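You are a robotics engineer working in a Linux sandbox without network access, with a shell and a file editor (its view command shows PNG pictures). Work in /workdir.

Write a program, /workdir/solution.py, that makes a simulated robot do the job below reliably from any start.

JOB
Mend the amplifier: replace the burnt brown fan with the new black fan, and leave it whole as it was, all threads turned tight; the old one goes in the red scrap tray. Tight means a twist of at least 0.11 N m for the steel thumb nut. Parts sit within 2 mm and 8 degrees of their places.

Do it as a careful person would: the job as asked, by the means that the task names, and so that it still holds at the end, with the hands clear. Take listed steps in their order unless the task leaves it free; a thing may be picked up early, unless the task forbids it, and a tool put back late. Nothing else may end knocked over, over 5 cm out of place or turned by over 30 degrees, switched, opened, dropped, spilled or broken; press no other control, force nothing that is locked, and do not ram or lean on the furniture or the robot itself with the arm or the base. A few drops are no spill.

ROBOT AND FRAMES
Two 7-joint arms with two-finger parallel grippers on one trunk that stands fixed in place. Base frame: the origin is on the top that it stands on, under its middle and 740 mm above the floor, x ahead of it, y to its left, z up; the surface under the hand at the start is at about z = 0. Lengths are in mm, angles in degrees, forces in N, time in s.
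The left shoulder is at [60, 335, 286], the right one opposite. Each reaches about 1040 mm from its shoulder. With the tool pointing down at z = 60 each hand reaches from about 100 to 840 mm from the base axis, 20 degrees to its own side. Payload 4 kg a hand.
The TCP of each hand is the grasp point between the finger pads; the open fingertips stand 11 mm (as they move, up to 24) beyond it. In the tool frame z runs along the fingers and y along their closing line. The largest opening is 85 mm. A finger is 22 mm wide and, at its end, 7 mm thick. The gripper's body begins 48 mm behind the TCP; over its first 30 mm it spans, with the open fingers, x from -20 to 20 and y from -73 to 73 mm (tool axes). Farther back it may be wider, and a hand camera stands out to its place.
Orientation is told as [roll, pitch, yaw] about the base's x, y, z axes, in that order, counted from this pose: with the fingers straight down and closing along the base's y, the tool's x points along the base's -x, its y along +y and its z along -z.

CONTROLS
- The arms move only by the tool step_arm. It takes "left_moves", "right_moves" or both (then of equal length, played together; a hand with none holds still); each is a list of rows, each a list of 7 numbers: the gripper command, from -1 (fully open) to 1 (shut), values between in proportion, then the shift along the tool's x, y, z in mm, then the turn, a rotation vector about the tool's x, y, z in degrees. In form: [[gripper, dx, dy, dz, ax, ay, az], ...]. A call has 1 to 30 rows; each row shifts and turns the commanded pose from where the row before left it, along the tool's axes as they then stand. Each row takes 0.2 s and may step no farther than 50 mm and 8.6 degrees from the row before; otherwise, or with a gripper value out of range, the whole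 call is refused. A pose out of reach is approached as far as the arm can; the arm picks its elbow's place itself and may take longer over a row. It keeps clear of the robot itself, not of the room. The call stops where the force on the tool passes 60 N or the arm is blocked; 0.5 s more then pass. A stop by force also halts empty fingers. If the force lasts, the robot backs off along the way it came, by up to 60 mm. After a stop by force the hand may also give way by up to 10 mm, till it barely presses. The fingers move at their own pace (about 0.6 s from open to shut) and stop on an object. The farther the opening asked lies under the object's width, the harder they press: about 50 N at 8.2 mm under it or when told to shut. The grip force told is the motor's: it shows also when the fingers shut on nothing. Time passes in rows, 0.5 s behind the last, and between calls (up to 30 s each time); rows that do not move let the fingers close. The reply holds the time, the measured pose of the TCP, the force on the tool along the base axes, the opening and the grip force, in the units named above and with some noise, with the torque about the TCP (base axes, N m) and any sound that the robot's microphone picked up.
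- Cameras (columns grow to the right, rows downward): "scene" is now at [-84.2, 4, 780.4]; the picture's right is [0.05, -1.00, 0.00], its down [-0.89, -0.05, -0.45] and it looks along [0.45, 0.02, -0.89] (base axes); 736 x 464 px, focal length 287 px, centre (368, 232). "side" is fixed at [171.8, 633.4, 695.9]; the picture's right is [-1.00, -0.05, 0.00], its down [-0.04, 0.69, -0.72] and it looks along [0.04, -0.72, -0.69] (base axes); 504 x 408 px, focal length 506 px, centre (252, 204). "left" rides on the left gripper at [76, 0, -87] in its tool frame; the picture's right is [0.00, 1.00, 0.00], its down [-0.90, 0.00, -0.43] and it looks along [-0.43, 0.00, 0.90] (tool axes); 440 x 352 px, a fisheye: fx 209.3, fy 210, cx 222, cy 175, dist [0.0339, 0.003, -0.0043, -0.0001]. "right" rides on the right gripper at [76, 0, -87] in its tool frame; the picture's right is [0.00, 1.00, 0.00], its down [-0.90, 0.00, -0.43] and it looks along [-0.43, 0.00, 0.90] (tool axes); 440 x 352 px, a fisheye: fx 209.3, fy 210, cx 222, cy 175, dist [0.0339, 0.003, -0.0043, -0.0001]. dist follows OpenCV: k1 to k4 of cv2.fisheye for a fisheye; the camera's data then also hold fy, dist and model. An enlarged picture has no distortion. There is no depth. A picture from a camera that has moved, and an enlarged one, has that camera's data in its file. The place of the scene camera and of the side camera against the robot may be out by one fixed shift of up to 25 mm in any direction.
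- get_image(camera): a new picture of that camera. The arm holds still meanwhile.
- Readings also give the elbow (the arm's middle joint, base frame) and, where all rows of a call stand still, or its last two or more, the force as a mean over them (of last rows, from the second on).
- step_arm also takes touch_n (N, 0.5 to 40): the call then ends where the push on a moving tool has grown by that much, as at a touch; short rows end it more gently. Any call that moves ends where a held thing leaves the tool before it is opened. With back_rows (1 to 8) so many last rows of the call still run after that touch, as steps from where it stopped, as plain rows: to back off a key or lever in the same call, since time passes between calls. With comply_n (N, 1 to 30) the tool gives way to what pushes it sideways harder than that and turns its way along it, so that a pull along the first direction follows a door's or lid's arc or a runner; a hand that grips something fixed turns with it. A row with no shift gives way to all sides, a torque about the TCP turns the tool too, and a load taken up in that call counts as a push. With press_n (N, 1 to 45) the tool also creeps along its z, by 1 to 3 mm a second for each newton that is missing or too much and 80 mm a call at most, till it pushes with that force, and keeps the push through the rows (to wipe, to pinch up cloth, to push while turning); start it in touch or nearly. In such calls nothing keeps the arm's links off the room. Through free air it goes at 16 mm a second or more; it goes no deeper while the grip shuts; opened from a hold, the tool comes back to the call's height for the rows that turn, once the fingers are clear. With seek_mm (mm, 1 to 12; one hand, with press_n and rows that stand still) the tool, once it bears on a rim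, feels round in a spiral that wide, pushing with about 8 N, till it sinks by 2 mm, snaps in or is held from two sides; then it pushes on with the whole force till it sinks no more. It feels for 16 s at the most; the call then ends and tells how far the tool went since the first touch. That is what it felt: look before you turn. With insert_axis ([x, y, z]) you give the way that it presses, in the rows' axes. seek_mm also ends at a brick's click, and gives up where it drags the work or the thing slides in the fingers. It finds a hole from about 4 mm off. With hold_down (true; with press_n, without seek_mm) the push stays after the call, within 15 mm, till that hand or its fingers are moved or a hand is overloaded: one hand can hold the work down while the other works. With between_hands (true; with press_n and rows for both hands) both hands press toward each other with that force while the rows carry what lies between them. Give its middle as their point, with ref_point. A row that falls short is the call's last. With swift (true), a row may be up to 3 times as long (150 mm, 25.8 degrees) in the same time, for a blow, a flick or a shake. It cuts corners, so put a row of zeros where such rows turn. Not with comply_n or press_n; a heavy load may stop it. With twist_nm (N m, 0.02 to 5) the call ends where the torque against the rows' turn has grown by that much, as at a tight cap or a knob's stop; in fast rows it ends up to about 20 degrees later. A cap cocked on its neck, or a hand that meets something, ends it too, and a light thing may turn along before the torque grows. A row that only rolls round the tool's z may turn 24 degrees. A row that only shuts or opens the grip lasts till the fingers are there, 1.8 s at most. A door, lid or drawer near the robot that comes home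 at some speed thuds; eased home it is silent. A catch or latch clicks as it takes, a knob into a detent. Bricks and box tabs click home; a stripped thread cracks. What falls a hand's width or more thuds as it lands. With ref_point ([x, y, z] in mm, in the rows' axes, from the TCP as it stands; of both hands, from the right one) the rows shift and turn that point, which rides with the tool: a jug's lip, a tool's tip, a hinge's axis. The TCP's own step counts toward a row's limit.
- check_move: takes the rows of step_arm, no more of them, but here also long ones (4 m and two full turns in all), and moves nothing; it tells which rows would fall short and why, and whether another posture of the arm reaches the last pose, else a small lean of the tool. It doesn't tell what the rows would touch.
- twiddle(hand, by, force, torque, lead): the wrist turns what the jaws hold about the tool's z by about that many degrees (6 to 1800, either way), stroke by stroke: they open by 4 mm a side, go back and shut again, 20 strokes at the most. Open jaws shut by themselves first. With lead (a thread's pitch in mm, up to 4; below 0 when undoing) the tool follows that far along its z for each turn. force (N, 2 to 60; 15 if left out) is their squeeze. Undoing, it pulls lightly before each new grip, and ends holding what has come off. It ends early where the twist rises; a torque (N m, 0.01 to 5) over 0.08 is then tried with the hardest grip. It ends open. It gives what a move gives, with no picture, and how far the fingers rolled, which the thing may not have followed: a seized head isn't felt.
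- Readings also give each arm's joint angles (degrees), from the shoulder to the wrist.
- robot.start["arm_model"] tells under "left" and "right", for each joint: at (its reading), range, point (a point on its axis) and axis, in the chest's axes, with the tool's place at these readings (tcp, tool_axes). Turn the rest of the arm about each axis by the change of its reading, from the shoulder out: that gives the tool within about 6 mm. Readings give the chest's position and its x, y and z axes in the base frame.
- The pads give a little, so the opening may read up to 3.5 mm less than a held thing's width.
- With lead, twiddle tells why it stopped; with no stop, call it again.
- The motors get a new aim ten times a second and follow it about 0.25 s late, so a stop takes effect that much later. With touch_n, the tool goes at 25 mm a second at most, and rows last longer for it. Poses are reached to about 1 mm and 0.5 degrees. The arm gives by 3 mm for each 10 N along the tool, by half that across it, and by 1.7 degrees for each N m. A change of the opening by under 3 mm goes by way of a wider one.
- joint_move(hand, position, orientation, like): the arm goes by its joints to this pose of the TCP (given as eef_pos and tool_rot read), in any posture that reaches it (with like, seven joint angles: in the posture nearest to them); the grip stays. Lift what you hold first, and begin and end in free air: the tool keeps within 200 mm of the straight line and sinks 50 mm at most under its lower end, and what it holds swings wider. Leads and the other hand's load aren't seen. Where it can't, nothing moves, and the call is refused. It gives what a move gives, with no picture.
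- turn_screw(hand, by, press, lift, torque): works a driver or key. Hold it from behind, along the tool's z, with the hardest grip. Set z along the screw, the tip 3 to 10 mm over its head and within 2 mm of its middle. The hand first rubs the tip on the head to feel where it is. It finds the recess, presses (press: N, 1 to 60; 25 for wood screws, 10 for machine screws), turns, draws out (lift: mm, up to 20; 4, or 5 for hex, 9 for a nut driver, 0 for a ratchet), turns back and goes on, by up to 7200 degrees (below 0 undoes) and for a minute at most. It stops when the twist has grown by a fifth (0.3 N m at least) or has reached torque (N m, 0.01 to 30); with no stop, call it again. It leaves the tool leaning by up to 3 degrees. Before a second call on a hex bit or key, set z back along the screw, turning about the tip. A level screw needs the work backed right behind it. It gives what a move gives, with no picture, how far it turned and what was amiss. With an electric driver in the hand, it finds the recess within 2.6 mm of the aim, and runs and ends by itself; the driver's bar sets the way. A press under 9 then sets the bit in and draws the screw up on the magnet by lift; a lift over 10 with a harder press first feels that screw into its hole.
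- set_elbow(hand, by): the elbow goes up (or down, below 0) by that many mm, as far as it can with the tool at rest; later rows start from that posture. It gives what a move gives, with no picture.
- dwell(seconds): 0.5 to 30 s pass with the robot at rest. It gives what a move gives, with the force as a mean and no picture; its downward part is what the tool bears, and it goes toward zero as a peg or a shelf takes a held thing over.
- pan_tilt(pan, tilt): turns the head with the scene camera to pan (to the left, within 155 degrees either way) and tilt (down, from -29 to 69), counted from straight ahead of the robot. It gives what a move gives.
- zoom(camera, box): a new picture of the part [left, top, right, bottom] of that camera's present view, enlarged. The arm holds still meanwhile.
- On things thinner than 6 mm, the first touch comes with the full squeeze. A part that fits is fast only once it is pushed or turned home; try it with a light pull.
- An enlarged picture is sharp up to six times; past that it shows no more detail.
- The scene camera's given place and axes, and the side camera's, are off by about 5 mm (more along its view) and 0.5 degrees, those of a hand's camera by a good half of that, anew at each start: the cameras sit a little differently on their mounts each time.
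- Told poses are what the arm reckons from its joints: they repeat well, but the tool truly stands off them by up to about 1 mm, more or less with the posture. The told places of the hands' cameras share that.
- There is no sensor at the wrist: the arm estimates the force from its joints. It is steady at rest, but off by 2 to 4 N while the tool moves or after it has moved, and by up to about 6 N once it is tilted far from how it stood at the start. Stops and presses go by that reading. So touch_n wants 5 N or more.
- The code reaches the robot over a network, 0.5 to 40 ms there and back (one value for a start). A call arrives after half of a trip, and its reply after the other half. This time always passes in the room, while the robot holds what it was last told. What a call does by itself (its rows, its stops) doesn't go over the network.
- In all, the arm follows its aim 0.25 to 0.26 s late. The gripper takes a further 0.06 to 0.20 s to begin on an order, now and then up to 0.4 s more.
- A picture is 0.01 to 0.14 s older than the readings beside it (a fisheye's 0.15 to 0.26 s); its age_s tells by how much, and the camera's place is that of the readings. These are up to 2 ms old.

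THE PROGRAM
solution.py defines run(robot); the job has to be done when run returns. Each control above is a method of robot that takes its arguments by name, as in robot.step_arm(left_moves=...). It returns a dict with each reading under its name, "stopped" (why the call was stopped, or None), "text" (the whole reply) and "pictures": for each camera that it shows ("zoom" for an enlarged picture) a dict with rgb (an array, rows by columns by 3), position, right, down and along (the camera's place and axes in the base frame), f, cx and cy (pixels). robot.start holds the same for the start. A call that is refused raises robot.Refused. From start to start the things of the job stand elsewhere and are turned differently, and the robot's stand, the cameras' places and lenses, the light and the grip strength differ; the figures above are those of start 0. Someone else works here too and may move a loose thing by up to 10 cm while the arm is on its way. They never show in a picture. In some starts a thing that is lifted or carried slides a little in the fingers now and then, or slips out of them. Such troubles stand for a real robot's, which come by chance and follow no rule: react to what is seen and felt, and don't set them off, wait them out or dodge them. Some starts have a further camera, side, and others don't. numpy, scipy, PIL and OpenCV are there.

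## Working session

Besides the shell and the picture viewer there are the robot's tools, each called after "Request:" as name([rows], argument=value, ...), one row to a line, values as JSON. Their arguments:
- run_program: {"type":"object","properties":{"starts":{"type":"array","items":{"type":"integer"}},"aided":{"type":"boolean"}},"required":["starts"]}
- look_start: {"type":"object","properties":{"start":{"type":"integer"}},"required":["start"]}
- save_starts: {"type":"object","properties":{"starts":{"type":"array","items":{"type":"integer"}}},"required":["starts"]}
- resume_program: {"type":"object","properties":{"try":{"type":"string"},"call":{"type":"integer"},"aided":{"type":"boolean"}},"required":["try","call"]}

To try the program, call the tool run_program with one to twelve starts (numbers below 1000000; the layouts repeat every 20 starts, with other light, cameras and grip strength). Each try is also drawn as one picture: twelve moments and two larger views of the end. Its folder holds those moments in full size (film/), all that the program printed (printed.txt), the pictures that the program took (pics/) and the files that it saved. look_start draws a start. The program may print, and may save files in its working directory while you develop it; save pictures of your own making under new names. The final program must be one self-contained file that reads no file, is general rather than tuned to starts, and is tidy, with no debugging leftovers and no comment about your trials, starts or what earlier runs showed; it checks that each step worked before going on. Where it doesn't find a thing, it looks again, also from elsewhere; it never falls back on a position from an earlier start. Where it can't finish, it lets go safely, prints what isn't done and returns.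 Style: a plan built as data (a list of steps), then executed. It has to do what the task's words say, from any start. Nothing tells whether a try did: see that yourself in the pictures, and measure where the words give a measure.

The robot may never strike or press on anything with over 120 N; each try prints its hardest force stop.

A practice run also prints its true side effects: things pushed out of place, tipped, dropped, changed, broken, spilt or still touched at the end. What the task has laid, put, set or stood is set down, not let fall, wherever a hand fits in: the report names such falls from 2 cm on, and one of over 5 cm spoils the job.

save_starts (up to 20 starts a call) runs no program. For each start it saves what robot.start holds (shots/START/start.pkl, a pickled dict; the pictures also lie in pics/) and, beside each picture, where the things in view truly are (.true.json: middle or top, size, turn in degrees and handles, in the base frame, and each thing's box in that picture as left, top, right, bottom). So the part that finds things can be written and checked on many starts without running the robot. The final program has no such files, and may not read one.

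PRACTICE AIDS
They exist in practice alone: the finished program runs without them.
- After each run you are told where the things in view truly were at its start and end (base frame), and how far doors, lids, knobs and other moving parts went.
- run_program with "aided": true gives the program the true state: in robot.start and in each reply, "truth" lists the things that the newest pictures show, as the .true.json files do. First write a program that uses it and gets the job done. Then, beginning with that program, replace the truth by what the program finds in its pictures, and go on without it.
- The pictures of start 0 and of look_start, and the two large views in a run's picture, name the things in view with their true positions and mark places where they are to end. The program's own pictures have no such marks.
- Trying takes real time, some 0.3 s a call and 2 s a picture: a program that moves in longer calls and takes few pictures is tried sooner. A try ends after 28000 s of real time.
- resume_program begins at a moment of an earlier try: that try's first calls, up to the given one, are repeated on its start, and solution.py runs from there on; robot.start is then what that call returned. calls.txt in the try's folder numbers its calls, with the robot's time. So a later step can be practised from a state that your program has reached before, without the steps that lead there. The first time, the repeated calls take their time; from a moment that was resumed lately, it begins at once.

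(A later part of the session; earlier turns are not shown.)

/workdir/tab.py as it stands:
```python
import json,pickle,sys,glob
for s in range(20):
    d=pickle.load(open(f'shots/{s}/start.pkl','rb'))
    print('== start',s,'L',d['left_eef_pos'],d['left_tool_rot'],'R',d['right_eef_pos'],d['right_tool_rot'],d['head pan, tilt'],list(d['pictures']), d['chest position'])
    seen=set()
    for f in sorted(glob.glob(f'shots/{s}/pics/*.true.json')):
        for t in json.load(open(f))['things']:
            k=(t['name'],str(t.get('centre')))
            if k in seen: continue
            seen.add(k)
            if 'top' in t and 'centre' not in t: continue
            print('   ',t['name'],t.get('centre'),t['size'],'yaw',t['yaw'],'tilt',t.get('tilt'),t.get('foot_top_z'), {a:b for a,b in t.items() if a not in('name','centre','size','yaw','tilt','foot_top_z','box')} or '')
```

```bash
cd /workdir; sed -i "s/t\['size'\]/t.get('size')/; s/t\['yaw'\]/t.get('yaw')/" tab.py; python3 tab.py
```

```text
== start 0 L [427.3, 171.4, 371.2] [0.0, -0.1, 0.0] R [447.0, -110.4, 298.1] [0.1, -0.3, -0.1] [3.0, 63.1] ['scene', 'right', 'left', 'side'] [-0.2, -0.0, 285.5]
    new black fan [204.0, 251.0, 16.0] [50.0, 50.0, 20.0] yaw 114.0 tilt 11 [0.0, 32.0] 
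    grey fan guard [329.0, 20.0, 69.0] [50.0, 50.0, 8.0] yaw -90.0 tilt 0 [65.0, 73.0] 
    steel thumb nut [309.0, 40.0, 82.0] [18.0, 18.0, 18.0] yaw -90.0 tilt 0 [73.0, 91.0] 
    steel thumb nut [349.0, 0.0, 82.0] [18.0, 18.0, 18.0] yaw -90.0 tilt 0 [73.0, 91.0] 
    burnt brown fan [329.0, 20.0, 55.0] [50.0, 50.0, 20.0] yaw -90.0 tilt 0 [45.0, 65.0] 
    red scrap tray [319.0, -194.0, 21.0] [100.0, 100.0, 22.0] yaw -90.0 tilt 3 [7.0, 35.0] 
    amplifier heat sink [329.0, 20.0, 43.0] [124.0, 76.0, 72.0] yaw -90.0 tilt 0 [7.0, 80.0] 
    beige work board [346.0, 70.0, 6.0] [560.0, 220.0, 11.0] yaw -82.0 tilt 0 [0.0, 11.0] 
    red trackball ball [602.0, 366.0, 24.0] [34.0, 34.0, 34.0] yaw -6.0 tilt 0 [7.0, 41.0] 
    small white dish [602.0, 366.0, 10.0] [70.0, 68.0, 19.0] yaw -6.0 tilt 0 [0.0, 19.0] 
    folded teal t-shirt [330.0, -453.0, 29.0] [286.0, 372.0, 20.0] yaw -179.0 tilt 0 [20.0, 39.0] 
== start 1 L [339.3, 162.3, 380.8] [0.0, 0.0, 0.0] R [442.6, -126.6, 295.7] [0.0, -0.1, -0.1] [5.8, 63.8] ['scene', 'right', 'left', 'side'] [0.0, -0.0, 285.8]
    new black fan [191.0, 212.0, 15.0] [50.0, 50.0, 20.0] yaw -36.0 tilt 8 [0.0, 30.0] 
    grey fan guard [329.0, 20.0, 69.0] [50.0, 50.0, 8.0] yaw -90.0 tilt 0 [65.0, 73.0] 
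    steel thumb nut [309.0, 40.0, 82.0] [18.0, 18.0, 18.0] yaw -90.0 tilt 0 [73.0, 91.0] 
    steel thumb nut [349.0, 0.0, 82.0] [18.0, 18.0, 18.0] yaw -90.0 tilt 0 [73.0, 91.0] 
    burnt brown fan [329.0, 20.0, 55.0] [50.0, 50.0, 20.0] yaw -90.0 tilt 0 [45.0, 65.0] 
    red scrap tray [319.0, -194.0, 20.0] [100.0, 100.0, 22.0] yaw -90.0 tilt 3 [7.0, 34.0] 
    amplifier heat sink [329.0, 20.0, 43.0] [124.0, 76.0, 72.0] yaw -90.0 tilt 0 [7.0, 80.0] 
    beige work board [311.0, 40.0, 6.0] [560.0, 220.0, 11.0] yaw -92.0 tilt 0 [0.0, 11.0] 
    folded teal t-shirt [330.0, -453.0, 29.0] [286.0, 372.0, 20.0] yaw -179.0 tilt 0 [20.0, 39.0] 
    grey t-shirt [614.0, -449.0, 54.0] None yaw None tilt None None {'corners': [[529.0, -525.0, 113.0], [690.0, -563.0, 22.0], [697.0, -359.0, 30.0], [603.0, -339.0, 14.0]], 'top_z': 167.0, 'own_corners': [[697.0, -487.0, 2.0], [672.0, -470.0, 2.0], [703.0, -400.0, 26.0], [692.0, -407.0, 1.0]], 'lies_open': 0.1, 'neck': [584.0, -439.0, 88.0]}
    folded teal t-shirt [334.0, -459.0, 9.0] [286.0, 372.0, 20.0] yaw 179.0 tilt 0 [-4.0, 22.0] 
== start 2 L [365.5, 89.1, 359.8] [0.0, 0.0, 0.0] R [378.5, -261.9, 360.7] [0.0, -0.1, 0.0] [-5.9, 62.9] ['scene', 'right', 'left', 'side'] [0.0, -0.1, 285.8]
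    new black fan [426.0, 116.0, 17.0] [50.0, 50.0, 20.0] yaw -167.0 tilt 0 [7.0, 27.0] 
    grey fan guard [329.0, -80.0, 69.0] [50.0, 50.0, 8.0] yaw -90.0 tilt 0 [65.0, 73.0] 
    steel thumb nut [309.0, -60.0, 82.0] [18.0, 18.0, 18.0] yaw -90.0 tilt 0 [73.0, 91.0] 
    steel thumb nut [349.0, -100.0, 82.0] [18.0, 18.0, 18.0] yaw -90.0 tilt 0 [73.0, 91.0] 
    burnt brown fan [329.0, -80.0, 55.0] [50.0, 50.0, 20.0] yaw -90.0 tilt 0 [45.0, 65.0] 
    red scrap tray [319.0, -294.0, 21.0] [100.0, 100.0, 22.0] yaw -90.0 tilt 3 [7.0, 35.0] 
    amplifier heat sink [329.0, -80.0, 43.0] [124.0, 76.0, 72.0] yaw -90.0 tilt 0 [7.0, 80.0] 
    beige work board [355.0, -39.0, 6.0] [560.0, 220.0, 11.0] yaw -94.0 tilt 0 [0.0, 11.0] 
    folded teal t-shirt [330.0, -553.0, 29.0] [286.0, 372.0, 20.0] yaw -179.0 tilt 0 [20.0, 39.0] 
== start 3 L [404.1, 218.9, 301.9] [0.0, -0.1, 0.0] R [420.2, -187.6, 315.8] [0.0, -0.1, -0.1] [-8.4, 61.5] ['scene', 'right', 'left', 'side'] [0.0, 0.1, 285.8]
    new black fan [380.0, 213.0, 17.0] [50.0, 50.0, 20.0] yaw 39.0 tilt 0 [7.0, 27.0] 
    grey fan guard [329.0, 20.0, 69.0] [50.0, 50.0, 8.0] yaw -90.0 tilt 0 [65.0, 73.0] 
    steel thumb nut [309.0, 40.0, 82.0] [18.0, 18.0, 18.0] yaw -90.0 tilt 0 [73.0, 91.0] 
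    steel thumb nut [349.0, 0.0, 82.0] [18.0, 18.0, 18.0] yaw -90.0 tilt 0 [73.0, 91.0] 
    burnt brown fan [329.0, 20.0, 55.0] [50.0, 50.0, 20.0] yaw -90.0 tilt 0 [45.0, 65.0] 
    red scrap tray [319.0, -194.0, 20.0] [100.0, 100.0, 22.0] yaw -90.0 tilt 3 [7.0, 34.0] 
    beige work board [381.0, 46.0, 6.0] [560.0, 220.0, 11.0] yaw -88.0 tilt 0 [0.0, 11.0] 
    amplifier heat sink [329.0, 20.0, 43.0] [124.0, 76.0, 72.0] yaw -90.0 tilt 0 [7.0, 80.0] 
    red trackball ball [611.0, 331.0, 24.0] [34.0, 34.0, 34.0] yaw -3.0 tilt 0 [7.0, 41.0] 
    small white dish [611.0, 331.0, 10.0] [70.0, 68.0, 19.0] yaw -3.0 tilt 0 [0.0, 19.0] 
    folded teal t-shirt [330.0, -453.0, 29.0] [286.0, 372.0, 20.0] yaw -179.0 tilt 0 [20.0, 39.0] 
    teal t-shirt [329.0, 518.0, 44.0] None yaw None tilt None None {'corners': [[239.0, 589.0, 3.0], [263.0, 372.0, 7.0], [438.0, 446.0, 10.0], [392.0, 593.0, 62.0]], 'top_z': 144.0, 'own_corners': [[235.0, 510.0, 3.0], [339.0, 536.0, 2.0], [248.0, 392.0, 12.0], [260.0, 577.0, 1.0]], 'lies_open': 0.12, 'neck': [438.0, 486.0, 4.0]}
    folded teal t-shirt [334.0, -459.0, 9.0] [286.0, 372.0, 20.0] yaw 179.0 tilt 0 [-4.0, 22.0] 
    grey t-shirt [614.0, -449.0, 54.0] None yaw None tilt None None {'corners': [[529.0, -525.0, 113.0], [690.0, -563.0, 22.0], [697.0, -359.0, 30.0], [603.0, -339.0, 14.0]], 'top_z': 167.0, 'own_corners': [[697.0, -487.0, 2.0], [672.0, -470.0, 2.0], [703.0, -400.0, 26.0], [692.0, -407.0, 1.0]], 'lies_open': 0.1, 'neck': [584.0, -439.0, 88.0]}
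== start 4 L [416.0, 195.8, 352.0] [-0.1, -0.1, 0.0] R [441.5, -127.1, 328.3] [0.0, 0.0, 0.1] [-9.7, 63.4] ['scene', 'right', 'left', 'side'] [-0.1, -0.0, 285.7]
    new black fan [237.0, 182.0, 17.0] [50.0, 50.0, 20.0] yaw 46.0 tilt 11 [0.0, 34.0] 
    grey fan guard [329.0, 20.0, 69.0] [50.0, 50.0, 8.0] yaw -90.0 tilt 0 [65.0, 73.0] 
    steel thumb nut [309.0, 40.0, 82.0] [18.0, 18.0, 18.0] yaw -90.0 tilt 0 [73.0, 91.0] 
    steel thumb nut [349.0, 0.0, 82.0] [18.0, 18.0, 18.0] yaw -90.0 tilt 0 [73.0, 91.0] 
    burnt brown fan [329.0, 20.0, 55.0] [50.0, 50.0, 20.0] yaw -90.0 tilt 0 [45.0, 65.0] 
    red scrap tray [319.0, -194.0, 20.0] [100.0, 100.0, 22.0] yaw -90.0 tilt 3 [7.0, 34.0] 
    amplifier heat sink [329.0, 20.0, 43.0] [124.0, 76.0, 72.0] yaw -90.0 tilt 0 [7.0, 80.0] 
    beige work board [360.0, 48.0, 6.0] [560.0, 220.0, 11.0] yaw -86.0 tilt 0 [0.0, 11.0] 
    red trackball ball [568.0, 371.0, 24.0] [34.0, 34.0, 34.0] yaw -23.0 tilt 0 [7.0, 41.0] 
    small white dish [568.0, 371.0, 10.0] [70.0, 68.0, 19.0] yaw -23.0 tilt 0 [0.0, 19.0] 
== start 5 L [389.7, 243.3, 294.2] [-0.1, -0.2, -0.1] R [451.0, -89.3, 295.2] [0.0, 0.0, 0.0] [0.1, 60.6] ['scene', 'right', 'left', 'side'] [0.2, -0.0, 285.8]
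    new black fan [345.0, 211.0, 17.0] [50.0, 50.0, 20.0] yaw -134.0 tilt 0 [7.0, 27.0] 
    grey fan guard [329.0, 70.0, 69.0] [50.0, 50.0, 8.0] yaw -90.0 tilt 0 [65.0, 73.0] 
    steel thumb nut [309.0, 90.0, 82.0] [18.0, 18.0, 18.0] yaw -90.0 tilt 0 [73.0, 91.0] 
    steel thumb nut [349.0, 50.0, 82.0] [18.0, 18.0, 18.0] yaw -90.0 tilt 0 [73.0, 91.0] 
    burnt brown fan [329.0, 70.0, 55.0] [50.0, 50.0, 20.0] yaw -90.0 tilt 0 [45.0, 65.0] 
    red scrap tray [319.0, -144.0, 21.0] [100.0, 100.0, 22.0] yaw -90.0 tilt 3 [7.0, 34.0] 
    amplifier heat sink [329.0, 70.0, 43.0] [124.0, 76.0, 72.0] yaw -90.0 tilt 0 [7.0, 80.0] 
    beige work board [343.0, 98.0, 6.0] [560.0, 220.0, 11.0] yaw -88.0 tilt 0 [0.0, 11.0] 
    red trackball ball [546.0, 428.0, 24.0] [34.0, 34.0, 34.0] yaw -30.0 tilt 0 [7.0, 41.0] 
    small white dish [546.0, 428.0, 10.0] [70.0, 68.0, 19.0] yaw -30.0 tilt 0 [0.0, 19.0] 
    teal t-shirt [328.0, 568.0, 44.0] None yaw None tilt None None {'corners': [[239.0, 639.0, 3.0], [263.0, 423.0, 7.0], [437.0, 496.0, 10.0], [392.0, 643.0, 62.0]], 'top_z': 144.0, 'own_corners': [[235.0, 560.0, 3.0], [339.0, 586.0, 2.0], [248.0, 442.0, 12.0], [260.0, 627.0, 1.0]], 'lies_open': 0.12, 'neck': [438.0, 536.0, 4.0]}
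    grey t-shirt [614.0, -398.0, 54.0] None yaw None tilt None None {'corners': [[529.0, -475.0, 113.0], [691.0, -512.0, 22.0], [697.0, -309.0, 30.0], [603.0, -289.0, 14.0]], 'top_z': 167.0, 'own_corners': [[697.0, -437.0, 2.0], [673.0, -419.0, 2.0], [703.0, -350.0, 26.0], [692.0, -357.0, 1.0]], 'lies_open': 0.1, 'neck': [584.0, -388.0, 88.0]}
    folded teal t-shirt [330.0, -403.0, 29.0] [286.0, 372.0, 20.0] yaw -179.0 tilt 0 [20.0, 39.0] 
    folded teal t-shirt [334.0, -409.0, 9.0] [286.0, 372.0, 20.0] yaw 179.0 tilt 0 [-4.0, 22.0] 
== start 6 L [443.6, 388.3, 325.7] [0.1, -0.1, -0.1] R [368.2, -78.7, 354.8] [0.0, 0.0, 0.0] [6.2, 59.4] ['scene', 'right', 'left', 'side'] [-0.2, 0.2, 285.8]
    new black fan [446.0, 99.0, 16.0] [50.0, 50.0, 20.0] yaw 41.0 tilt 10 [0.0, 32.0] 
    grey fan guard [329.0, 120.0, 69.0] [50.0, 50.0, 8.0] yaw -90.0 tilt 0 [65.0, 73.0] 
    steel thumb nut [309.0, 140.0, 82.0] [18.0, 18.0, 18.0] yaw -90.0 tilt 0 [73.0, 91.0] 
    steel thumb nut [349.0, 100.0, 82.0] [18.0, 18.0, 18.0] yaw -90.0 tilt 0 [73.0, 91.0] 
    burnt brown fan [329.0, 120.0, 55.0] [50.0, 50.0, 20.0] yaw -90.0 tilt 0 [45.0, 65.0] 
    red scrap tray [319.0, -94.0, 21.0] [100.0, 100.0, 22.0] yaw -90.0 tilt 3 [7.0, 35.0] 
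    red trackball ball [599.0, 478.0, 24.0] [34.0, 34.0, 34.0] yaw 8.0 tilt 0 [7.0, 41.0] 
    small white dish [599.0, 478.0, 10.0] [70.0, 68.0, 19.0] yaw 8.0 tilt 0 [0.0, 19.0] 
    teal t-shirt [328.0, 618.0, 44.0] None yaw None tilt None None {'corners': [[239.0, 689.0, 3.0], [263.0, 473.0, 7.0], [437.0, 546.0, 10.0], [392.0, 693.0, 62.0]], 'top_z': 144.0, 'own_corners': [[235.0, 610.0, 3.0], [339.0, 636.0, 2.0], [248.0, 492.0, 12.0], [260.0, 677.0, 1.0]], 'lies_open': 0.12, 'neck': [438.0, 586.0, 4.0]}
    amplifier heat sink [329.0, 120.0, 43.0] [124.0, 76.0, 72.0] yaw -90.0 tilt 0 [7.0, 80.0] 
    beige work board [332.0, 161.0, 6.0] [560.0, 220.0, 11.0] yaw -93.0 tilt 0 [0.0, 11.0] 
    folded teal t-shirt [330.0, -353.0, 29.0] [286.0, 372.0, 20.0] yaw -179.0 tilt 0 [20.0, 39.0] 
    folded teal t-shirt [334.0, -359.0, 9.0] [286.0, 372.0, 20.0] yaw 179.0 tilt 0 [-4.0, 22.0] 
== start 7 L [336.0, 168.7, 384.3] [0.0, 0.1, 0.0] R [419.8, -187.3, 332.7] [0.1, 0.0, 0.1] [11.1, 57.7] ['scene', 'right', 'left', 'side'] [-0.1, -0.1, 285.7]
    new black fan [397.0, 193.0, 17.0] [50.0, 50.0, 20.0] yaw -87.0 tilt 0 [7.0, 27.0] 
    grey fan guard [329.0, -30.0, 69.0] [50.0, 50.0, 8.0] yaw -90.0 tilt 0 [65.0, 73.0] 
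    steel thumb nut [309.0, -10.0, 82.0] [18.0, 18.0, 18.0] yaw -90.0 tilt 0 [73.0, 91.0] 
    steel thumb nut [349.0, -50.0, 82.0] [18.0, 18.0, 18.0] yaw -90.0 tilt 0 [73.0, 91.0] 
    burnt brown fan [329.0, -30.0, 55.0] [50.0, 50.0, 20.0] yaw -90.0 tilt 0 [45.0, 65.0] 
    amplifier heat sink [329.0, -30.0, 43.0] [124.0, 76.0, 72.0] yaw -90.0 tilt 0 [7.0, 80.0] 
    red scrap tray [495.0, 13.0, 16.0] [100.0, 100.0, 22.0] yaw -3.0 tilt 5 [0.0, 33.0] 
    beige work board [364.0, 12.0, 6.0] [560.0, 220.0, 11.0] yaw -83.0 tilt 0 [0.0, 11.0] 
    folded teal t-shirt [330.0, -503.0, 29.0] [286.0, 372.0, 20.0] yaw -179.0 tilt 0 [20.0, 39.0] 
== start 8 L [437.9, 322.3, 293.9] [0.0, -0.1, 0.0] R [361.0, -104.1, 361.4] [0.0, 0.0, 0.0] [-2.4, 63.1] ['scene', 'right', 'left', 'side'] [-0.0, -0.1, 285.7]
    new black fan [234.0, 146.0, 17.0] [50.0, 50.0, 20.0] yaw -69.0 tilt 0 [7.0, 27.0] 
    grey fan guard [329.0, 70.0, 69.0] [50.0, 50.0, 8.0] yaw -90.0 tilt 0 [65.0, 73.0] 
    steel thumb nut [309.0, 90.0, 82.0] [18.0, 18.0, 18.0] yaw -90.0 tilt 0 [73.0, 91.0] 
    steel thumb nut [349.0, 50.0, 82.0] [18.0, 18.0, 18.0] yaw -90.0 tilt 0 [73.0, 91.0] 
    burnt brown fan [329.0, 70.0, 55.0] [50.0, 50.0, 20.0] yaw -90.0 tilt 0 [45.0, 65.0] 
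    red trackball ball [612.0, 415.0, 24.0] [34.0, 34.0, 34.0] yaw -15.0 tilt 0 [7.0, 41.0] 
    small white dish [612.0, 415.0, 10.0] [70.0, 68.0, 19.0] yaw -15.0 tilt 0 [0.0, 19.0] 
    red scrap tray [319.0, -145.0, 21.0] [100.0, 100.0, 22.0] yaw -90.0 tilt 2 [7.0, 34.0] 
    teal t-shirt [329.0, 568.0, 44.0] None yaw None tilt None None {'corners': [[239.0, 639.0, 3.0], [263.0, 422.0, 7.0], [438.0, 496.0, 10.0], [392.0, 643.0, 62.0]], 'top_z': 144.0, 'own_corners': [[235.0, 560.0, 3.0], [339.0, 586.0, 2.0], [248.0, 442.0, 12.0], [260.0, 627.0, 1.0]], 'lies_open': 0.12, 'neck': [438.0, 536.0, 4.0]}
    amplifier heat sink [329.0, 70.0, 43.0] [124.0, 76.0, 72.0] yaw -90.0 tilt 0 [7.0, 80.0] 
    beige work board [323.0, 98.0, 6.0] [560.0, 220.0, 11.0] yaw -101.0 tilt 0 [0.0, 11.0] 
    folded teal t-shirt [330.0, -403.0, 29.0] [286.0, 372.0, 20.0] yaw -179.0 tilt 0 [20.0, 39.0] 
== start 9 L [451.8, 85.7, 349.0] [0.0, 0.0, 0.1] R [436.7, -323.4, 295.2] [0.1, -0.1, 0.1] [-44.3, 66.4] ['scene', 'right', 'left', 'side'] [0.1, 0.2, 285.8]
    new black fan [222.0, 6.0, 16.0] [50.0, 50.0, 20.0] yaw -169.0 tilt 13 [0.0, 33.0] 
    grey fan guard [329.0, -80.0, 69.0] [50.0, 50.0, 8.0] yaw -90.0 tilt 0 [65.0, 73.0] 
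    steel thumb nut [309.0, -60.0, 82.0] [18.0, 18.0, 18.0] yaw -90.0 tilt 0 [73.0, 91.0] 
    steel thumb nut [349.0, -100.0, 82.0] [18.0, 18.0, 18.0] yaw -90.0 tilt 0 [73.0, 91.0] 
    burnt brown fan [329.0, -80.0, 55.0] [50.0, 50.0, 20.0] yaw -90.0 tilt 0 [45.0, 65.0] 
    red scrap tray [319.0, -295.0, 22.0] [100.0, 100.0, 22.0] yaw -90.0 tilt 0 [11.0, 33.0] 
    folded teal t-shirt [330.0, -553.0, 29.0] [286.0, 372.0, 20.0] yaw -179.0 tilt 0 [20.0, 39.0] 
    folded teal t-shirt [334.0, -559.0, 9.0] [286.0, 372.0, 20.0] yaw 179.0 tilt 0 [-4.0, 22.0] 
    grey t-shirt [614.0, -548.0, 54.0] None yaw None tilt None None {'corners': [[529.0, -625.0, 113.0], [691.0, -662.0, 22.0], [697.0, -459.0, 30.0], [603.0, -439.0, 14.0]], 'top_z': 167.0, 'own_corners': [[697.0, -587.0, 2.0], [673.0, -569.0, 2.0], [703.0, -500.0, 26.0], [692.0, -507.0, 1.0]], 'lies_open': 0.1, 'neck': [584.0, -538.0, 88.0]}
    beige work board [336.0, -18.0, 6.0] [560.0, 220.0, 11.0] yaw -90.0 tilt 0 [0.0, 11.0] 
    amplifier heat sink [329.0, -80.0, 43.0] [124.0, 76.0, 72.0] yaw -90.0 tilt 0 [7.0, 80.0] 
    red trackball ball [532.0, 277.0, 24.0] [34.0, 34.0, 34.0] yaw -14.0 tilt 0 [7.0, 41.0] 
    small white dish [532.0, 277.0, 10.0] [70.0, 68.0, 19.0] yaw -14.0 tilt 0 [0.0, 19.0] 
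== start 10 L [367.3, 80.5, 361.5] [0.0, 0.0, 0.1] R [451.0, -303.7, 305.0] [0.1, 0.0, -0.1] [-17.6, 68.8] ['scene', 'right', 'left', 'side'] [0.1, 0.0, 285.6]
    new black fan [390.0, 209.0, 20.0] [50.0, 50.0, 20.0] yaw 136.0 tilt 5 [7.0, 33.0] 
    grey fan guard [329.0, -80.0, 69.0] [50.0, 50.0, 8.0] yaw -90.0 tilt 0 [65.0, 73.0] 
    steel thumb nut [309.0, -60.0, 82.0] [18.0, 18.0, 18.0] yaw -90.0 tilt 0 [73.0, 91.0] 
    steel thumb nut [349.0, -100.0, 82.0] [18.0, 18.0, 18.0] yaw -90.0 tilt 0 [73.0, 91.0] 
    burnt brown fan [329.0, -80.0, 55.0] [50.0, 50.0, 20.0] yaw -90.0 tilt 0 [45.0, 65.0] 
    red scrap tray [319.0, -294.0, 21.0] [100.0, 100.0, 22.0] yaw -90.0 tilt 3 [7.0, 35.0] 
    amplifier heat sink [329.0, -80.0, 43.0] [124.0, 76.0, 72.0] yaw -90.0 tilt 0 [7.0, 80.0] 
    beige work board [374.0, -48.0, 6.0] [560.0, 220.0, 11.0] yaw -93.0 tilt 0 [0.0, 11.0] 
    grey t-shirt [614.0, -548.0, 54.0] None yaw None tilt None None {'corners': [[529.0, -625.0, 113.0], [691.0, -662.0, 22.0], [697.0, -459.0, 30.0], [603.0, -439.0, 14.0]], 'top_z': 167.0, 'own_corners': [[697.0, -587.0, 2.0], [673.0, -569.0, 2.0], [703.0, -500.0, 26.0], [692.0, -507.0, 1.0]], 'lies_open': 0.1, 'neck': [584.0, -538.0, 88.0]}
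    folded teal t-shirt [330.0, -553.0, 29.0] [286.0, 372.0, 20.0] yaw -179.0 tilt 0 [20.0, 39.0] 
    folded teal t-shirt [334.0, -559.0, 9.0] [286.0, 372.0, 20.0] yaw 179.0 tilt 0 [-4.0, 22.0] 
    red trackball ball [566.0, 279.0, 24.0] [34.0, 34.0, 34.0] yaw -16.0 tilt 0 [7.0, 41.0] 
== start 11 L [368.4, 275.6, 355.1] [0.0, 0.0, 0.1] R [375.8, -12.4, 363.2] [0.0, 0.0, 0.1] [12.6, 62.8] ['scene', 'right', 'left', 'side'] [0.0, 0.0, 285.9]
    new black fan [202.0, 158.0, 16.0] [50.0, 50.0, 20.0] yaw 163.0 tilt 11 [0.0, 32.0] 
    grey fan guard [329.0, 120.0, 69.0] [50.0, 50.0, 8.0] yaw -90.0 tilt 0 [65.0, 73.0] 
    steel thumb nut [309.0, 140.0, 82.0] [18.0, 18.0, 18.0] yaw -90.0 tilt 0 [73.0, 91.0] 
    steel thumb nut [349.0, 100.0, 82.0] [18.0, 18.0, 18.0] yaw -90.0 tilt 0 [73.0, 91.0] 
    burnt brown fan [329.0, 120.0, 55.0] [50.0, 50.0, 20.0] yaw -90.0 tilt 0 [45.0, 65.0] 
    red scrap tray [319.0, -95.0, 18.0] [100.0, 100.0, 22.0] yaw -90.0 tilt 0 [7.0, 29.0] 
    amplifier heat sink [329.0, 120.0, 43.0] [124.0, 76.0, 72.0] yaw -90.0 tilt 0 [7.0, 80.0] 
    beige work board [319.0, 120.0, 6.0] [560.0, 220.0, 11.0] yaw -90.0 tilt 0 [0.0, 11.0] 
    red trackball ball [576.0, 495.0, 24.0] [34.0, 34.0, 34.0] yaw -17.0 tilt 0 [7.0, 41.0] 
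== start 12 L [404.3, 219.0, 355.5] [-0.1, 0.0, 0.1] R [431.4, -157.9, 302.8] [0.0, 0.1, 0.1] [-19.9, 48.5] ['scene', 'right', 'left', 'side'] [0.1, 0.1, 285.7]
    new black fan [401.0, 194.0, 17.0] [50.0, 50.0, 20.0] yaw 103.0 tilt 0 [7.0, 27.0] 
    grey fan guard [329.0, 20.0, 69.0] [50.0, 50.0, 8.0] yaw -90.0 tilt 0 [65.0, 73.0] 
    steel thumb nut [309.0, 40.0, 82.0] [18.0, 18.0, 18.0] yaw -90.0 tilt 0 [73.0, 91.0] 
    steel thumb nut [349.0, 0.0, 82.0] [18.0, 18.0, 18.0] yaw -90.0 tilt 0 [73.0, 91.0] 
    burnt brown fan [329.0, 20.0, 55.0] [50.0, 50.0, 20.0] yaw -90.0 tilt 0 [45.0, 65.0] 
    red scrap tray [319.0, -194.0, 21.0] [100.0, 100.0, 22.0] yaw -90.0 tilt 4 [7.0, 36.0] 
    amplifier heat sink [329.0, 20.0, 43.0] [124.0, 76.0, 72.0] yaw -90.0 tilt 0 [7.0, 80.0] 
    red trackball ball [541.0, 350.0, 24.0] [34.0, 34.0, 34.0] yaw 24.0 tilt 0 [7.0, 41.0] 
    beige work board [351.0, 72.0, 6.0] [560.0, 220.0, 11.0] yaw -87.0 tilt 0 [0.0, 11.0] 
    small white dish [541.0, 350.0, 10.0] [70.0, 68.0, 19.0] yaw 24.0 tilt 0 [0.0, 19.0] 
    folded teal t-shirt [330.0, -453.0, 29.0] [286.0, 372.0, 20.0] yaw -179.0 tilt 0 [20.0, 39.0] 
    folded teal t-shirt [334.0, -459.0, 9.0] [286.0, 372.0, 20.0] yaw 179.0 tilt 0 [-4.0, 22.0] 
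    grey t-shirt [614.0, -448.0, 54.0] None yaw None tilt None None {'corners': [[529.0, -525.0, 113.0], [691.0, -562.0, 22.0], [697.0, -359.0, 30.0], [603.0, -339.0, 14.0]], 'top_z': 167.0, 'own_corners': [[697.0, -487.0, 2.0], [673.0, -469.0, 2.0], [703.0, -400.0, 26.0], [692.0, -407.0, 1.0]], 'lies_open': 0.1, 'neck': [584.0, -438.0, 88.0]}
    teal t-shirt [328.0, 518.0, 44.0] None yaw None tilt None None {'corners': [[239.0, 589.0, 3.0], [263.0, 373.0, 7.0], [437.0, 446.0, 10.0], [392.0, 593.0, 62.0]], 'top_z': 144.0, 'own_corners': [[235.0, 510.0, 3.0], [339.0, 536.0, 2.0], [248.0, 392.0, 12.0], [260.0, 577.0, 1.0]], 'lies_open': 0.12, 'neck': [438.0, 486.0, 4.0]}
== start 13 L [426.9, 170.5, 335.2] [0.0, 0.0, 0.0] R [410.4, -206.7, 377.7] [0.0, 0.0, 0.2] [4.4, 60.8] ['scene', 'right', 'left', 'side'] [-0.0, -0.0, 285.8]
    new black fan [234.0, 124.0, 17.0] [50.0, 50.0, 20.0] yaw -156.0 tilt 0 [7.0, 27.0] 
    grey fan guard [329.0, 20.0, 69.0] [50.0, 50.0, 8.0] yaw -90.0 tilt 0 [65.0, 73.0] 
    steel thumb nut [309.0, 40.0, 82.0] [18.0, 18.0, 18.0] yaw -90.0 tilt 0 [73.0, 91.0] 
    steel thumb nut [349.0, 0.0, 82.0] [18.0, 18.0, 18.0] yaw -90.0 tilt 0 [73.0, 91.0] 
    burnt brown fan [329.0, 20.0, 55.0] [50.0, 50.0, 20.0] yaw -90.0 tilt 0 [45.0, 65.0] 
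    amplifier heat sink [329.0, 20.0, 43.0] [124.0, 76.0, 72.0] yaw -90.0 tilt 0 [7.0, 80.0] 
    beige work board [316.0, 60.0, 6.0] [560.0, 220.0, 11.0] yaw -83.0 tilt 0 [0.0, 11.0] 
    red scrap tray [319.0, -194.0, 21.0] [100.0, 100.0, 22.0] yaw -90.0 tilt 3 [7.0, 35.0] 
    red trackball ball [588.0, 369.0, 24.0] [34.0, 34.0, 34.0] yaw 12.0 tilt 0 [7.0, 41.0] 
    small white dish [588.0, 369.0, 10.0] [70.0, 68.0, 19.0] yaw 12.0 tilt 0 [0.0, 19.0] 
    folded teal t-shirt [330.0, -453.0, 29.0] [286.0, 372.0, 20.0] yaw -179.0 tilt 0 [20.0, 39.0] 
    folded teal t-shirt [334.0, -459.0, 9.0] [286.0, 372.0, 20.0] yaw 179.0 tilt 0 [-4.0, 22.0] 
== start 14 L [464.8, 280.6, 336.3] [0.0, -0.1, -0.2] R [504.2, -202.4, 283.4] [0.0, 0.0, 0.0] [-10.2, 65.5] ['scene', 'right', 'left', 'side'] [0.3, 0.1, 285.9]
    new black fan [384.0, 245.0, 17.0] [50.0, 50.0, 20.0] yaw -36.0 tilt 0 [7.0, 27.0] 
    grey fan guard [329.0, 20.0, 69.0] [50.0, 50.0, 8.0] yaw -90.0 tilt 0 [65.0, 73.0] 
    steel thumb nut [309.0, 40.0, 82.0] [18.0, 18.0, 18.0] yaw -90.0 tilt 0 [73.0, 91.0] 
    steel thumb nut [349.0, 0.0, 82.0] [18.0, 18.0, 18.0] yaw -90.0 tilt 0 [73.0, 91.0] 
    burnt brown fan [329.0, 20.0, 55.0] [50.0, 50.0, 20.0] yaw -90.0 tilt 0 [45.0, 65.0] 
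    red scrap tray [319.0, -194.0, 21.0] [100.0, 100.0, 22.0] yaw -90.0 tilt 3 [7.0, 34.0] 
    red trackball ball [601.0, 334.0, 24.0] [34.0, 34.0, 34.0] yaw 12.0 tilt 0 [7.0, 41.0] 
    grey t-shirt [614.0, -448.0, 54.0] None yaw None tilt None None {'corners': [[529.0, -525.0, 113.0], [691.0, -562.0, 22.0], [697.0, -359.0, 30.0], [603.0, -339.0, 14.0]], 'top_z': 167.0, 'own_corners': [[697.0, -487.0, 2.0], [673.0, -469.0, 2.0], [703.0, -400.0, 26.0], [692.0, -407.0, 1.0]], 'lies_open': 0.1, 'neck': [584.0, -438.0, 88.0]}
    small white dish [601.0, 334.0, 10.0] [70.0, 68.0, 19.0] yaw 12.0 tilt 0 [0.0, 19.0] 
    amplifier heat sink [329.0, 20.0, 43.0] [124.0, 76.0, 72.0] yaw -90.0 tilt 0 [7.0, 80.0] 
    folded teal t-shirt [330.0, -453.0, 29.0] [286.0, 372.0, 20.0] yaw -179.0 tilt 0 [20.0, 39.0] 
    teal t-shirt [328.0, 518.0, 44.0] None yaw None tilt None None {'corners': [[239.0, 589.0, 3.0], [263.0, 373.0, 7.0], [437.0, 446.0, 10.0], [392.0, 593.0, 62.0]], 'top_z': 144.0, 'own_corners': [[235.0, 510.0, 3.0], [339.0, 536.0, 2.0], [248.0, 392.0, 12.0], [260.0, 577.0, 1.0]], 'lies_open': 0.12, 'neck': [438.0, 486.0, 4.0]}
    folded teal t-shirt [334.0, -459.0, 9.0] [286.0, 372.0, 20.0] yaw 179.0 tilt 0 [-4.0, 22.0] 
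    beige work board [363.0, 53.0, 6.0] [560.0, 220.0, 11.0] yaw -89.0 tilt 0 [0.0, 11.0] 
== start 15 L [504.1, 202.0, 281.0] [0.0, 0.0, 0.0] R [353.1, -130.0, 389.1] [0.0, 0.0, 0.0] [-10.0, 65.8] ['scene', 'right', 'left', 'side'] [0.0, 0.1, 285.9]
    new black fan [400.0, 183.0, 17.0] [50.0, 50.0, 20.0] yaw -155.0 tilt 0 [7.0, 27.0] 
    grey fan guard [329.0, 20.0, 69.0] [50.0, 50.0, 8.0] yaw -90.0 tilt 0 [65.0, 73.0] 
    steel thumb nut [309.0, 40.0, 82.0] [18.0, 18.0, 18.0] yaw -90.0 tilt 0 [73.0, 91.0] 
    steel thumb nut [349.0, 0.0, 82.0] [18.0, 18.0, 18.0] yaw -90.0 tilt 0 [73.0, 91.0] 
    burnt brown fan [329.0, 20.0, 55.0] [50.0, 50.0, 20.0] yaw -90.0 tilt 0 [45.0, 65.0] 
    red trackball ball [577.0, 332.0, 24.0] [34.0, 34.0, 34.0] yaw -12.0 tilt 0 [7.0, 41.0] 
    small white dish [577.0, 332.0, 10.0] [70.0, 68.0, 19.0] yaw -12.0 tilt 0 [0.0, 19.0] 
    beige work board [345.0, 52.0, 6.0] [560.0, 220.0, 11.0] yaw -97.0 tilt 0 [0.0, 11.0] 
    amplifier heat sink [329.0, 20.0, 43.0] [124.0, 76.0, 72.0] yaw -90.0 tilt 0 [7.0, 80.0] 
    red scrap tray [319.0, -194.0, 21.0] [100.0, 100.0, 22.0] yaw -90.0 tilt 3 [7.0, 35.0] 
    teal t-shirt [329.0, 518.0, 44.0] None yaw None tilt None None {'corners': [[239.0, 589.0, 3.0], [263.0, 372.0, 7.0], [438.0, 446.0, 10.0], [392.0, 593.0, 62.0]], 'top_z': 144.0, 'own_corners': [[235.0, 510.0, 3.0], [339.0, 536.0, 2.0], [248.0, 392.0, 12.0], [260.0, 577.0, 1.0]], 'lies_open': 0.12, 'neck': [438.0, 486.0, 4.0]}
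== start 16 L [479.9, 379.1, 316.4] [0.3, -0.1, -0.1] R [373.5, -42.5, 319.3] [0.0, 0.0, 0.0] [9.7, 61.3] ['scene', 'right', 'left', 'side'] [0.0, -0.0, 285.9]
    new black fan [446.0, 77.0, 17.0] [50.0, 50.0, 20.0] yaw -147.0 tilt 0 [7.0, 27.0] 
    grey fan guard [329.0, 120.0, 69.0] [50.0, 50.0, 8.0] yaw -90.0 tilt 0 [65.0, 73.0] 
    steel thumb nut [309.0, 140.0, 82.0] [18.0, 18.0, 18.0] yaw -90.0 tilt 0 [73.0, 91.0] 
    steel thumb nut [349.0, 100.0, 82.0] [18.0, 18.0, 18.0] yaw -90.0 tilt 0 [73.0, 91.0] 
    burnt brown fan [329.0, 120.0, 55.0] [50.0, 50.0, 20.0] yaw -90.0 tilt 0 [45.0, 65.0] 
    red scrap tray [319.0, -95.0, 21.0] [100.0, 100.0, 22.0] yaw -90.0 tilt 3 [7.0, 34.0] 
    red trackball ball [583.0, 452.0, 24.0] [34.0, 34.0, 34.0] yaw 1.0 tilt 0 [7.0, 41.0] 
    small white dish [583.0, 452.0, 10.0] [70.0, 68.0, 19.0] yaw 1.0 tilt 0 [0.0, 19.0] 
    amplifier heat sink [329.0, 120.0, 43.0] [124.0, 76.0, 72.0] yaw -90.0 tilt 0 [7.0, 80.0] 
    beige work board [349.0, 146.0, 6.0] [560.0, 220.0, 11.0] yaw -99.0 tilt 0 [0.0, 11.0] 
    teal t-shirt [329.0, 618.0, 44.0] None yaw None tilt None None {'corners': [[239.0, 689.0, 3.0], [263.0, 472.0, 7.0], [438.0, 546.0, 10.0], [392.0, 693.0, 62.0]], 'top_z': 144.0, 'own_corners': [[235.0, 610.0, 3.0], [339.0, 636.0, 2.0], [248.0, 492.0, 12.0], [260.0, 677.0, 1.0]], 'lies_open': 0.12, 'neck': [438.0, 586.0, 4.0]}
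    folded teal t-shirt [330.0, -353.0, 29.0] [286.0, 372.0, 20.0] yaw -179.0 tilt 0 [20.0, 39.0] 
    folded teal t-shirt [334.0, -359.0, 9.0] [286.0, 372.0, 20.0] yaw 179.0 tilt 0 [-4.0, 22.0] 
== start 17 L [328.3, 183.2, 381.0] [0.0, 0.1, 0.0] R [426.3, -172.1, 286.0] [0.0, 0.0, 0.0] [7.8, 63.8] ['scene', 'right', 'left', 'side'] [-0.0, -0.0, 285.8]
    new black fan [198.0, 168.0, 10.0] [50.0, 50.0, 20.0] yaw 31.0 tilt 0 [0.0, 20.0] 
    grey fan guard [329.0, 20.0, 69.0] [50.0, 50.0, 8.0] yaw -90.0 tilt 0 [65.0, 73.0] 
    steel thumb nut [309.0, 40.0, 82.0] [18.0, 18.0, 18.0] yaw -90.0 tilt 0 [73.0, 91.0] 
    steel thumb nut [349.0, 0.0, 82.0] [18.0, 18.0, 18.0] yaw -90.0 tilt 0 [73.0, 91.0] 
    burnt brown fan [329.0, 20.0, 55.0] [50.0, 50.0, 20.0] yaw -90.0 tilt 0 [45.0, 65.0] 
    red scrap tray [319.0, -194.0, 21.0] [100.0, 100.0, 22.0] yaw -90.0 tilt 3 [7.0, 35.0] 
    amplifier heat sink [329.0, 20.0, 43.0] [124.0, 76.0, 72.0] yaw -90.0 tilt 0 [7.0, 80.0] 
    beige work board [364.0, 60.0, 6.0] [560.0, 220.0, 11.0] yaw -95.0 tilt 0 [0.0, 11.0] 
    folded teal t-shirt [330.0, -453.0, 29.0] [286.0, 372.0, 20.0] yaw -179.0 tilt 0 [20.0, 39.0] 
    folded teal t-shirt [334.0, -459.0, 9.0] [286.0, 372.0, 20.0] yaw 179.0 tilt 0 [-4.0, 22.0] 
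    grey t-shirt [614.0, -448.0, 54.0] None yaw None tilt None None {'corners': [[529.0, -525.0, 113.0], [691.0, -562.0, 22.0], [697.0, -359.0, 30.0], [603.0, -339.0, 14.0]], 'top_z': 167.0, 'own_corners': [[697.0, -487.0, 2.0], [673.0, -469.0, 2.0], [703.0, -400.0, 26.0], [692.0, -407.0, 1.0]], 'lies_open': 0.1, 'neck': [584.0, -438.0, 88.0]}
== start 18 L [419.2, 189.9, 356.6] [0.0, -0.1, 0.1] R [438.4, -137.7, 348.2] [0.0, 0.2, 0.5] [14.6, 67.1] ['scene', 'right', 'left', 'side'] [0.0, 0.1, 285.7]
    new black fan [432.0, 111.0, 17.0] [50.0, 50.0, 20.0] yaw -134.0 tilt 0 [7.0, 27.0] 
    grey fan guard [329.0, 20.0, 69.0] [50.0, 50.0, 8.0] yaw -90.0 tilt 0 [65.0, 73.0] 
    steel thumb nut [309.0, 40.0, 82.0] [18.0, 18.0, 18.0] yaw -90.0 tilt 0 [73.0, 91.0] 
    steel thumb nut [349.0, 0.0, 82.0] [18.0, 18.0, 18.0] yaw -90.0 tilt 0 [73.0, 91.0] 
    burnt brown fan [329.0, 20.0, 55.0] [50.0, 50.0, 20.0] yaw -90.0 tilt 0 [45.0, 65.0] 
    red scrap tray [319.0, -194.0, 20.0] [100.0, 100.0, 22.0] yaw -90.0 tilt 3 [7.0, 34.0] 
    amplifier heat sink [329.0, 20.0, 43.0] [124.0, 76.0, 72.0] yaw -90.0 tilt 0 [7.0, 80.0] 
    red trackball ball [535.0, 342.0, 24.0] [34.0, 34.0, 34.0] yaw 17.0 tilt 0 [7.0, 41.0] 
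    beige work board [322.0, 39.0, 6.0] [560.0, 220.0, 11.0] yaw -91.0 tilt 0 [0.0, 11.0] 
    small white dish [535.0, 342.0, 10.0] [70.0, 68.0, 19.0] yaw 17.0 tilt 0 [0.0, 19.0] 
== start 19 L [498.6, 357.5, 353.0] [0.0, 0.0, 0.0] R [373.7, -46.1, 300.7] [0.0, 0.0, 0.0] [27.5, 53.6] ['scene', 'right', 'left', 'side'] [0.1, 0.1, 285.6]
    new black fan [388.0, 243.0, 17.0] [50.0, 50.0, 20.0] yaw 14.0 tilt 0 [7.0, 27.0] 
    grey fan guard [329.0, 70.0, 69.0] [50.0, 50.0, 8.0] yaw -90.0 tilt 0 [65.0, 73.0] 
    steel thumb nut [309.0, 90.0, 82.0] [18.0, 18.0, 18.0] yaw -90.0 tilt 0 [73.0, 91.0] 
    steel thumb nut [349.0, 50.0, 82.0] [18.0, 18.0, 18.0] yaw -90.0 tilt 0 [73.0, 91.0] 
    burnt brown fan [329.0, 70.0, 55.0] [50.0, 50.0, 20.0] yaw -90.0 tilt 0 [45.0, 65.0] 
    amplifier heat sink [329.0, 70.0, 43.0] [124.0, 76.0, 72.0] yaw -90.0 tilt 0 [7.0, 80.0] 
    red scrap tray [319.0, -145.0, 22.0] [100.0, 100.0, 22.0] yaw -90.0 tilt 0 [11.0, 33.0] 
    red trackball ball [532.0, 455.0, 24.0] [34.0, 34.0, 34.0] yaw -28.0 tilt 0 [7.0, 41.0] 
    beige work board [304.0, 132.0, 6.0] [560.0, 220.0, 11.0] yaw -91.0 tilt 0 [0.0, 11.0] 
    small white dish [532.0, 455.0, 10.0] [70.0, 68.0, 19.0] yaw -28.0 tilt 0 [0.0, 19.0] 
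    teal t-shirt [329.0, 568.0, 44.0] None yaw None tilt None None {'corners': [[239.0, 639.0, 3.0], [263.0, 422.0, 7.0], [438.0, 496.0, 10.0], [392.0, 643.0, 62.0]], 'top_z': 144.0, 'own_corners': [[235.0, 560.0, 3.0], [339.0, 586.0, 2.0], [248.0, 442.0, 12.0], [260.0, 627.0, 1.0]], 'lies_open': 0.12, 'neck': [438.0, 536.0, 4.0]}
    folded teal t-shirt [330.0, -403.0, 29.0] [286.0, 372.0, 20.0] yaw -179.0 tilt 0 [20.0, 39.0] 
```

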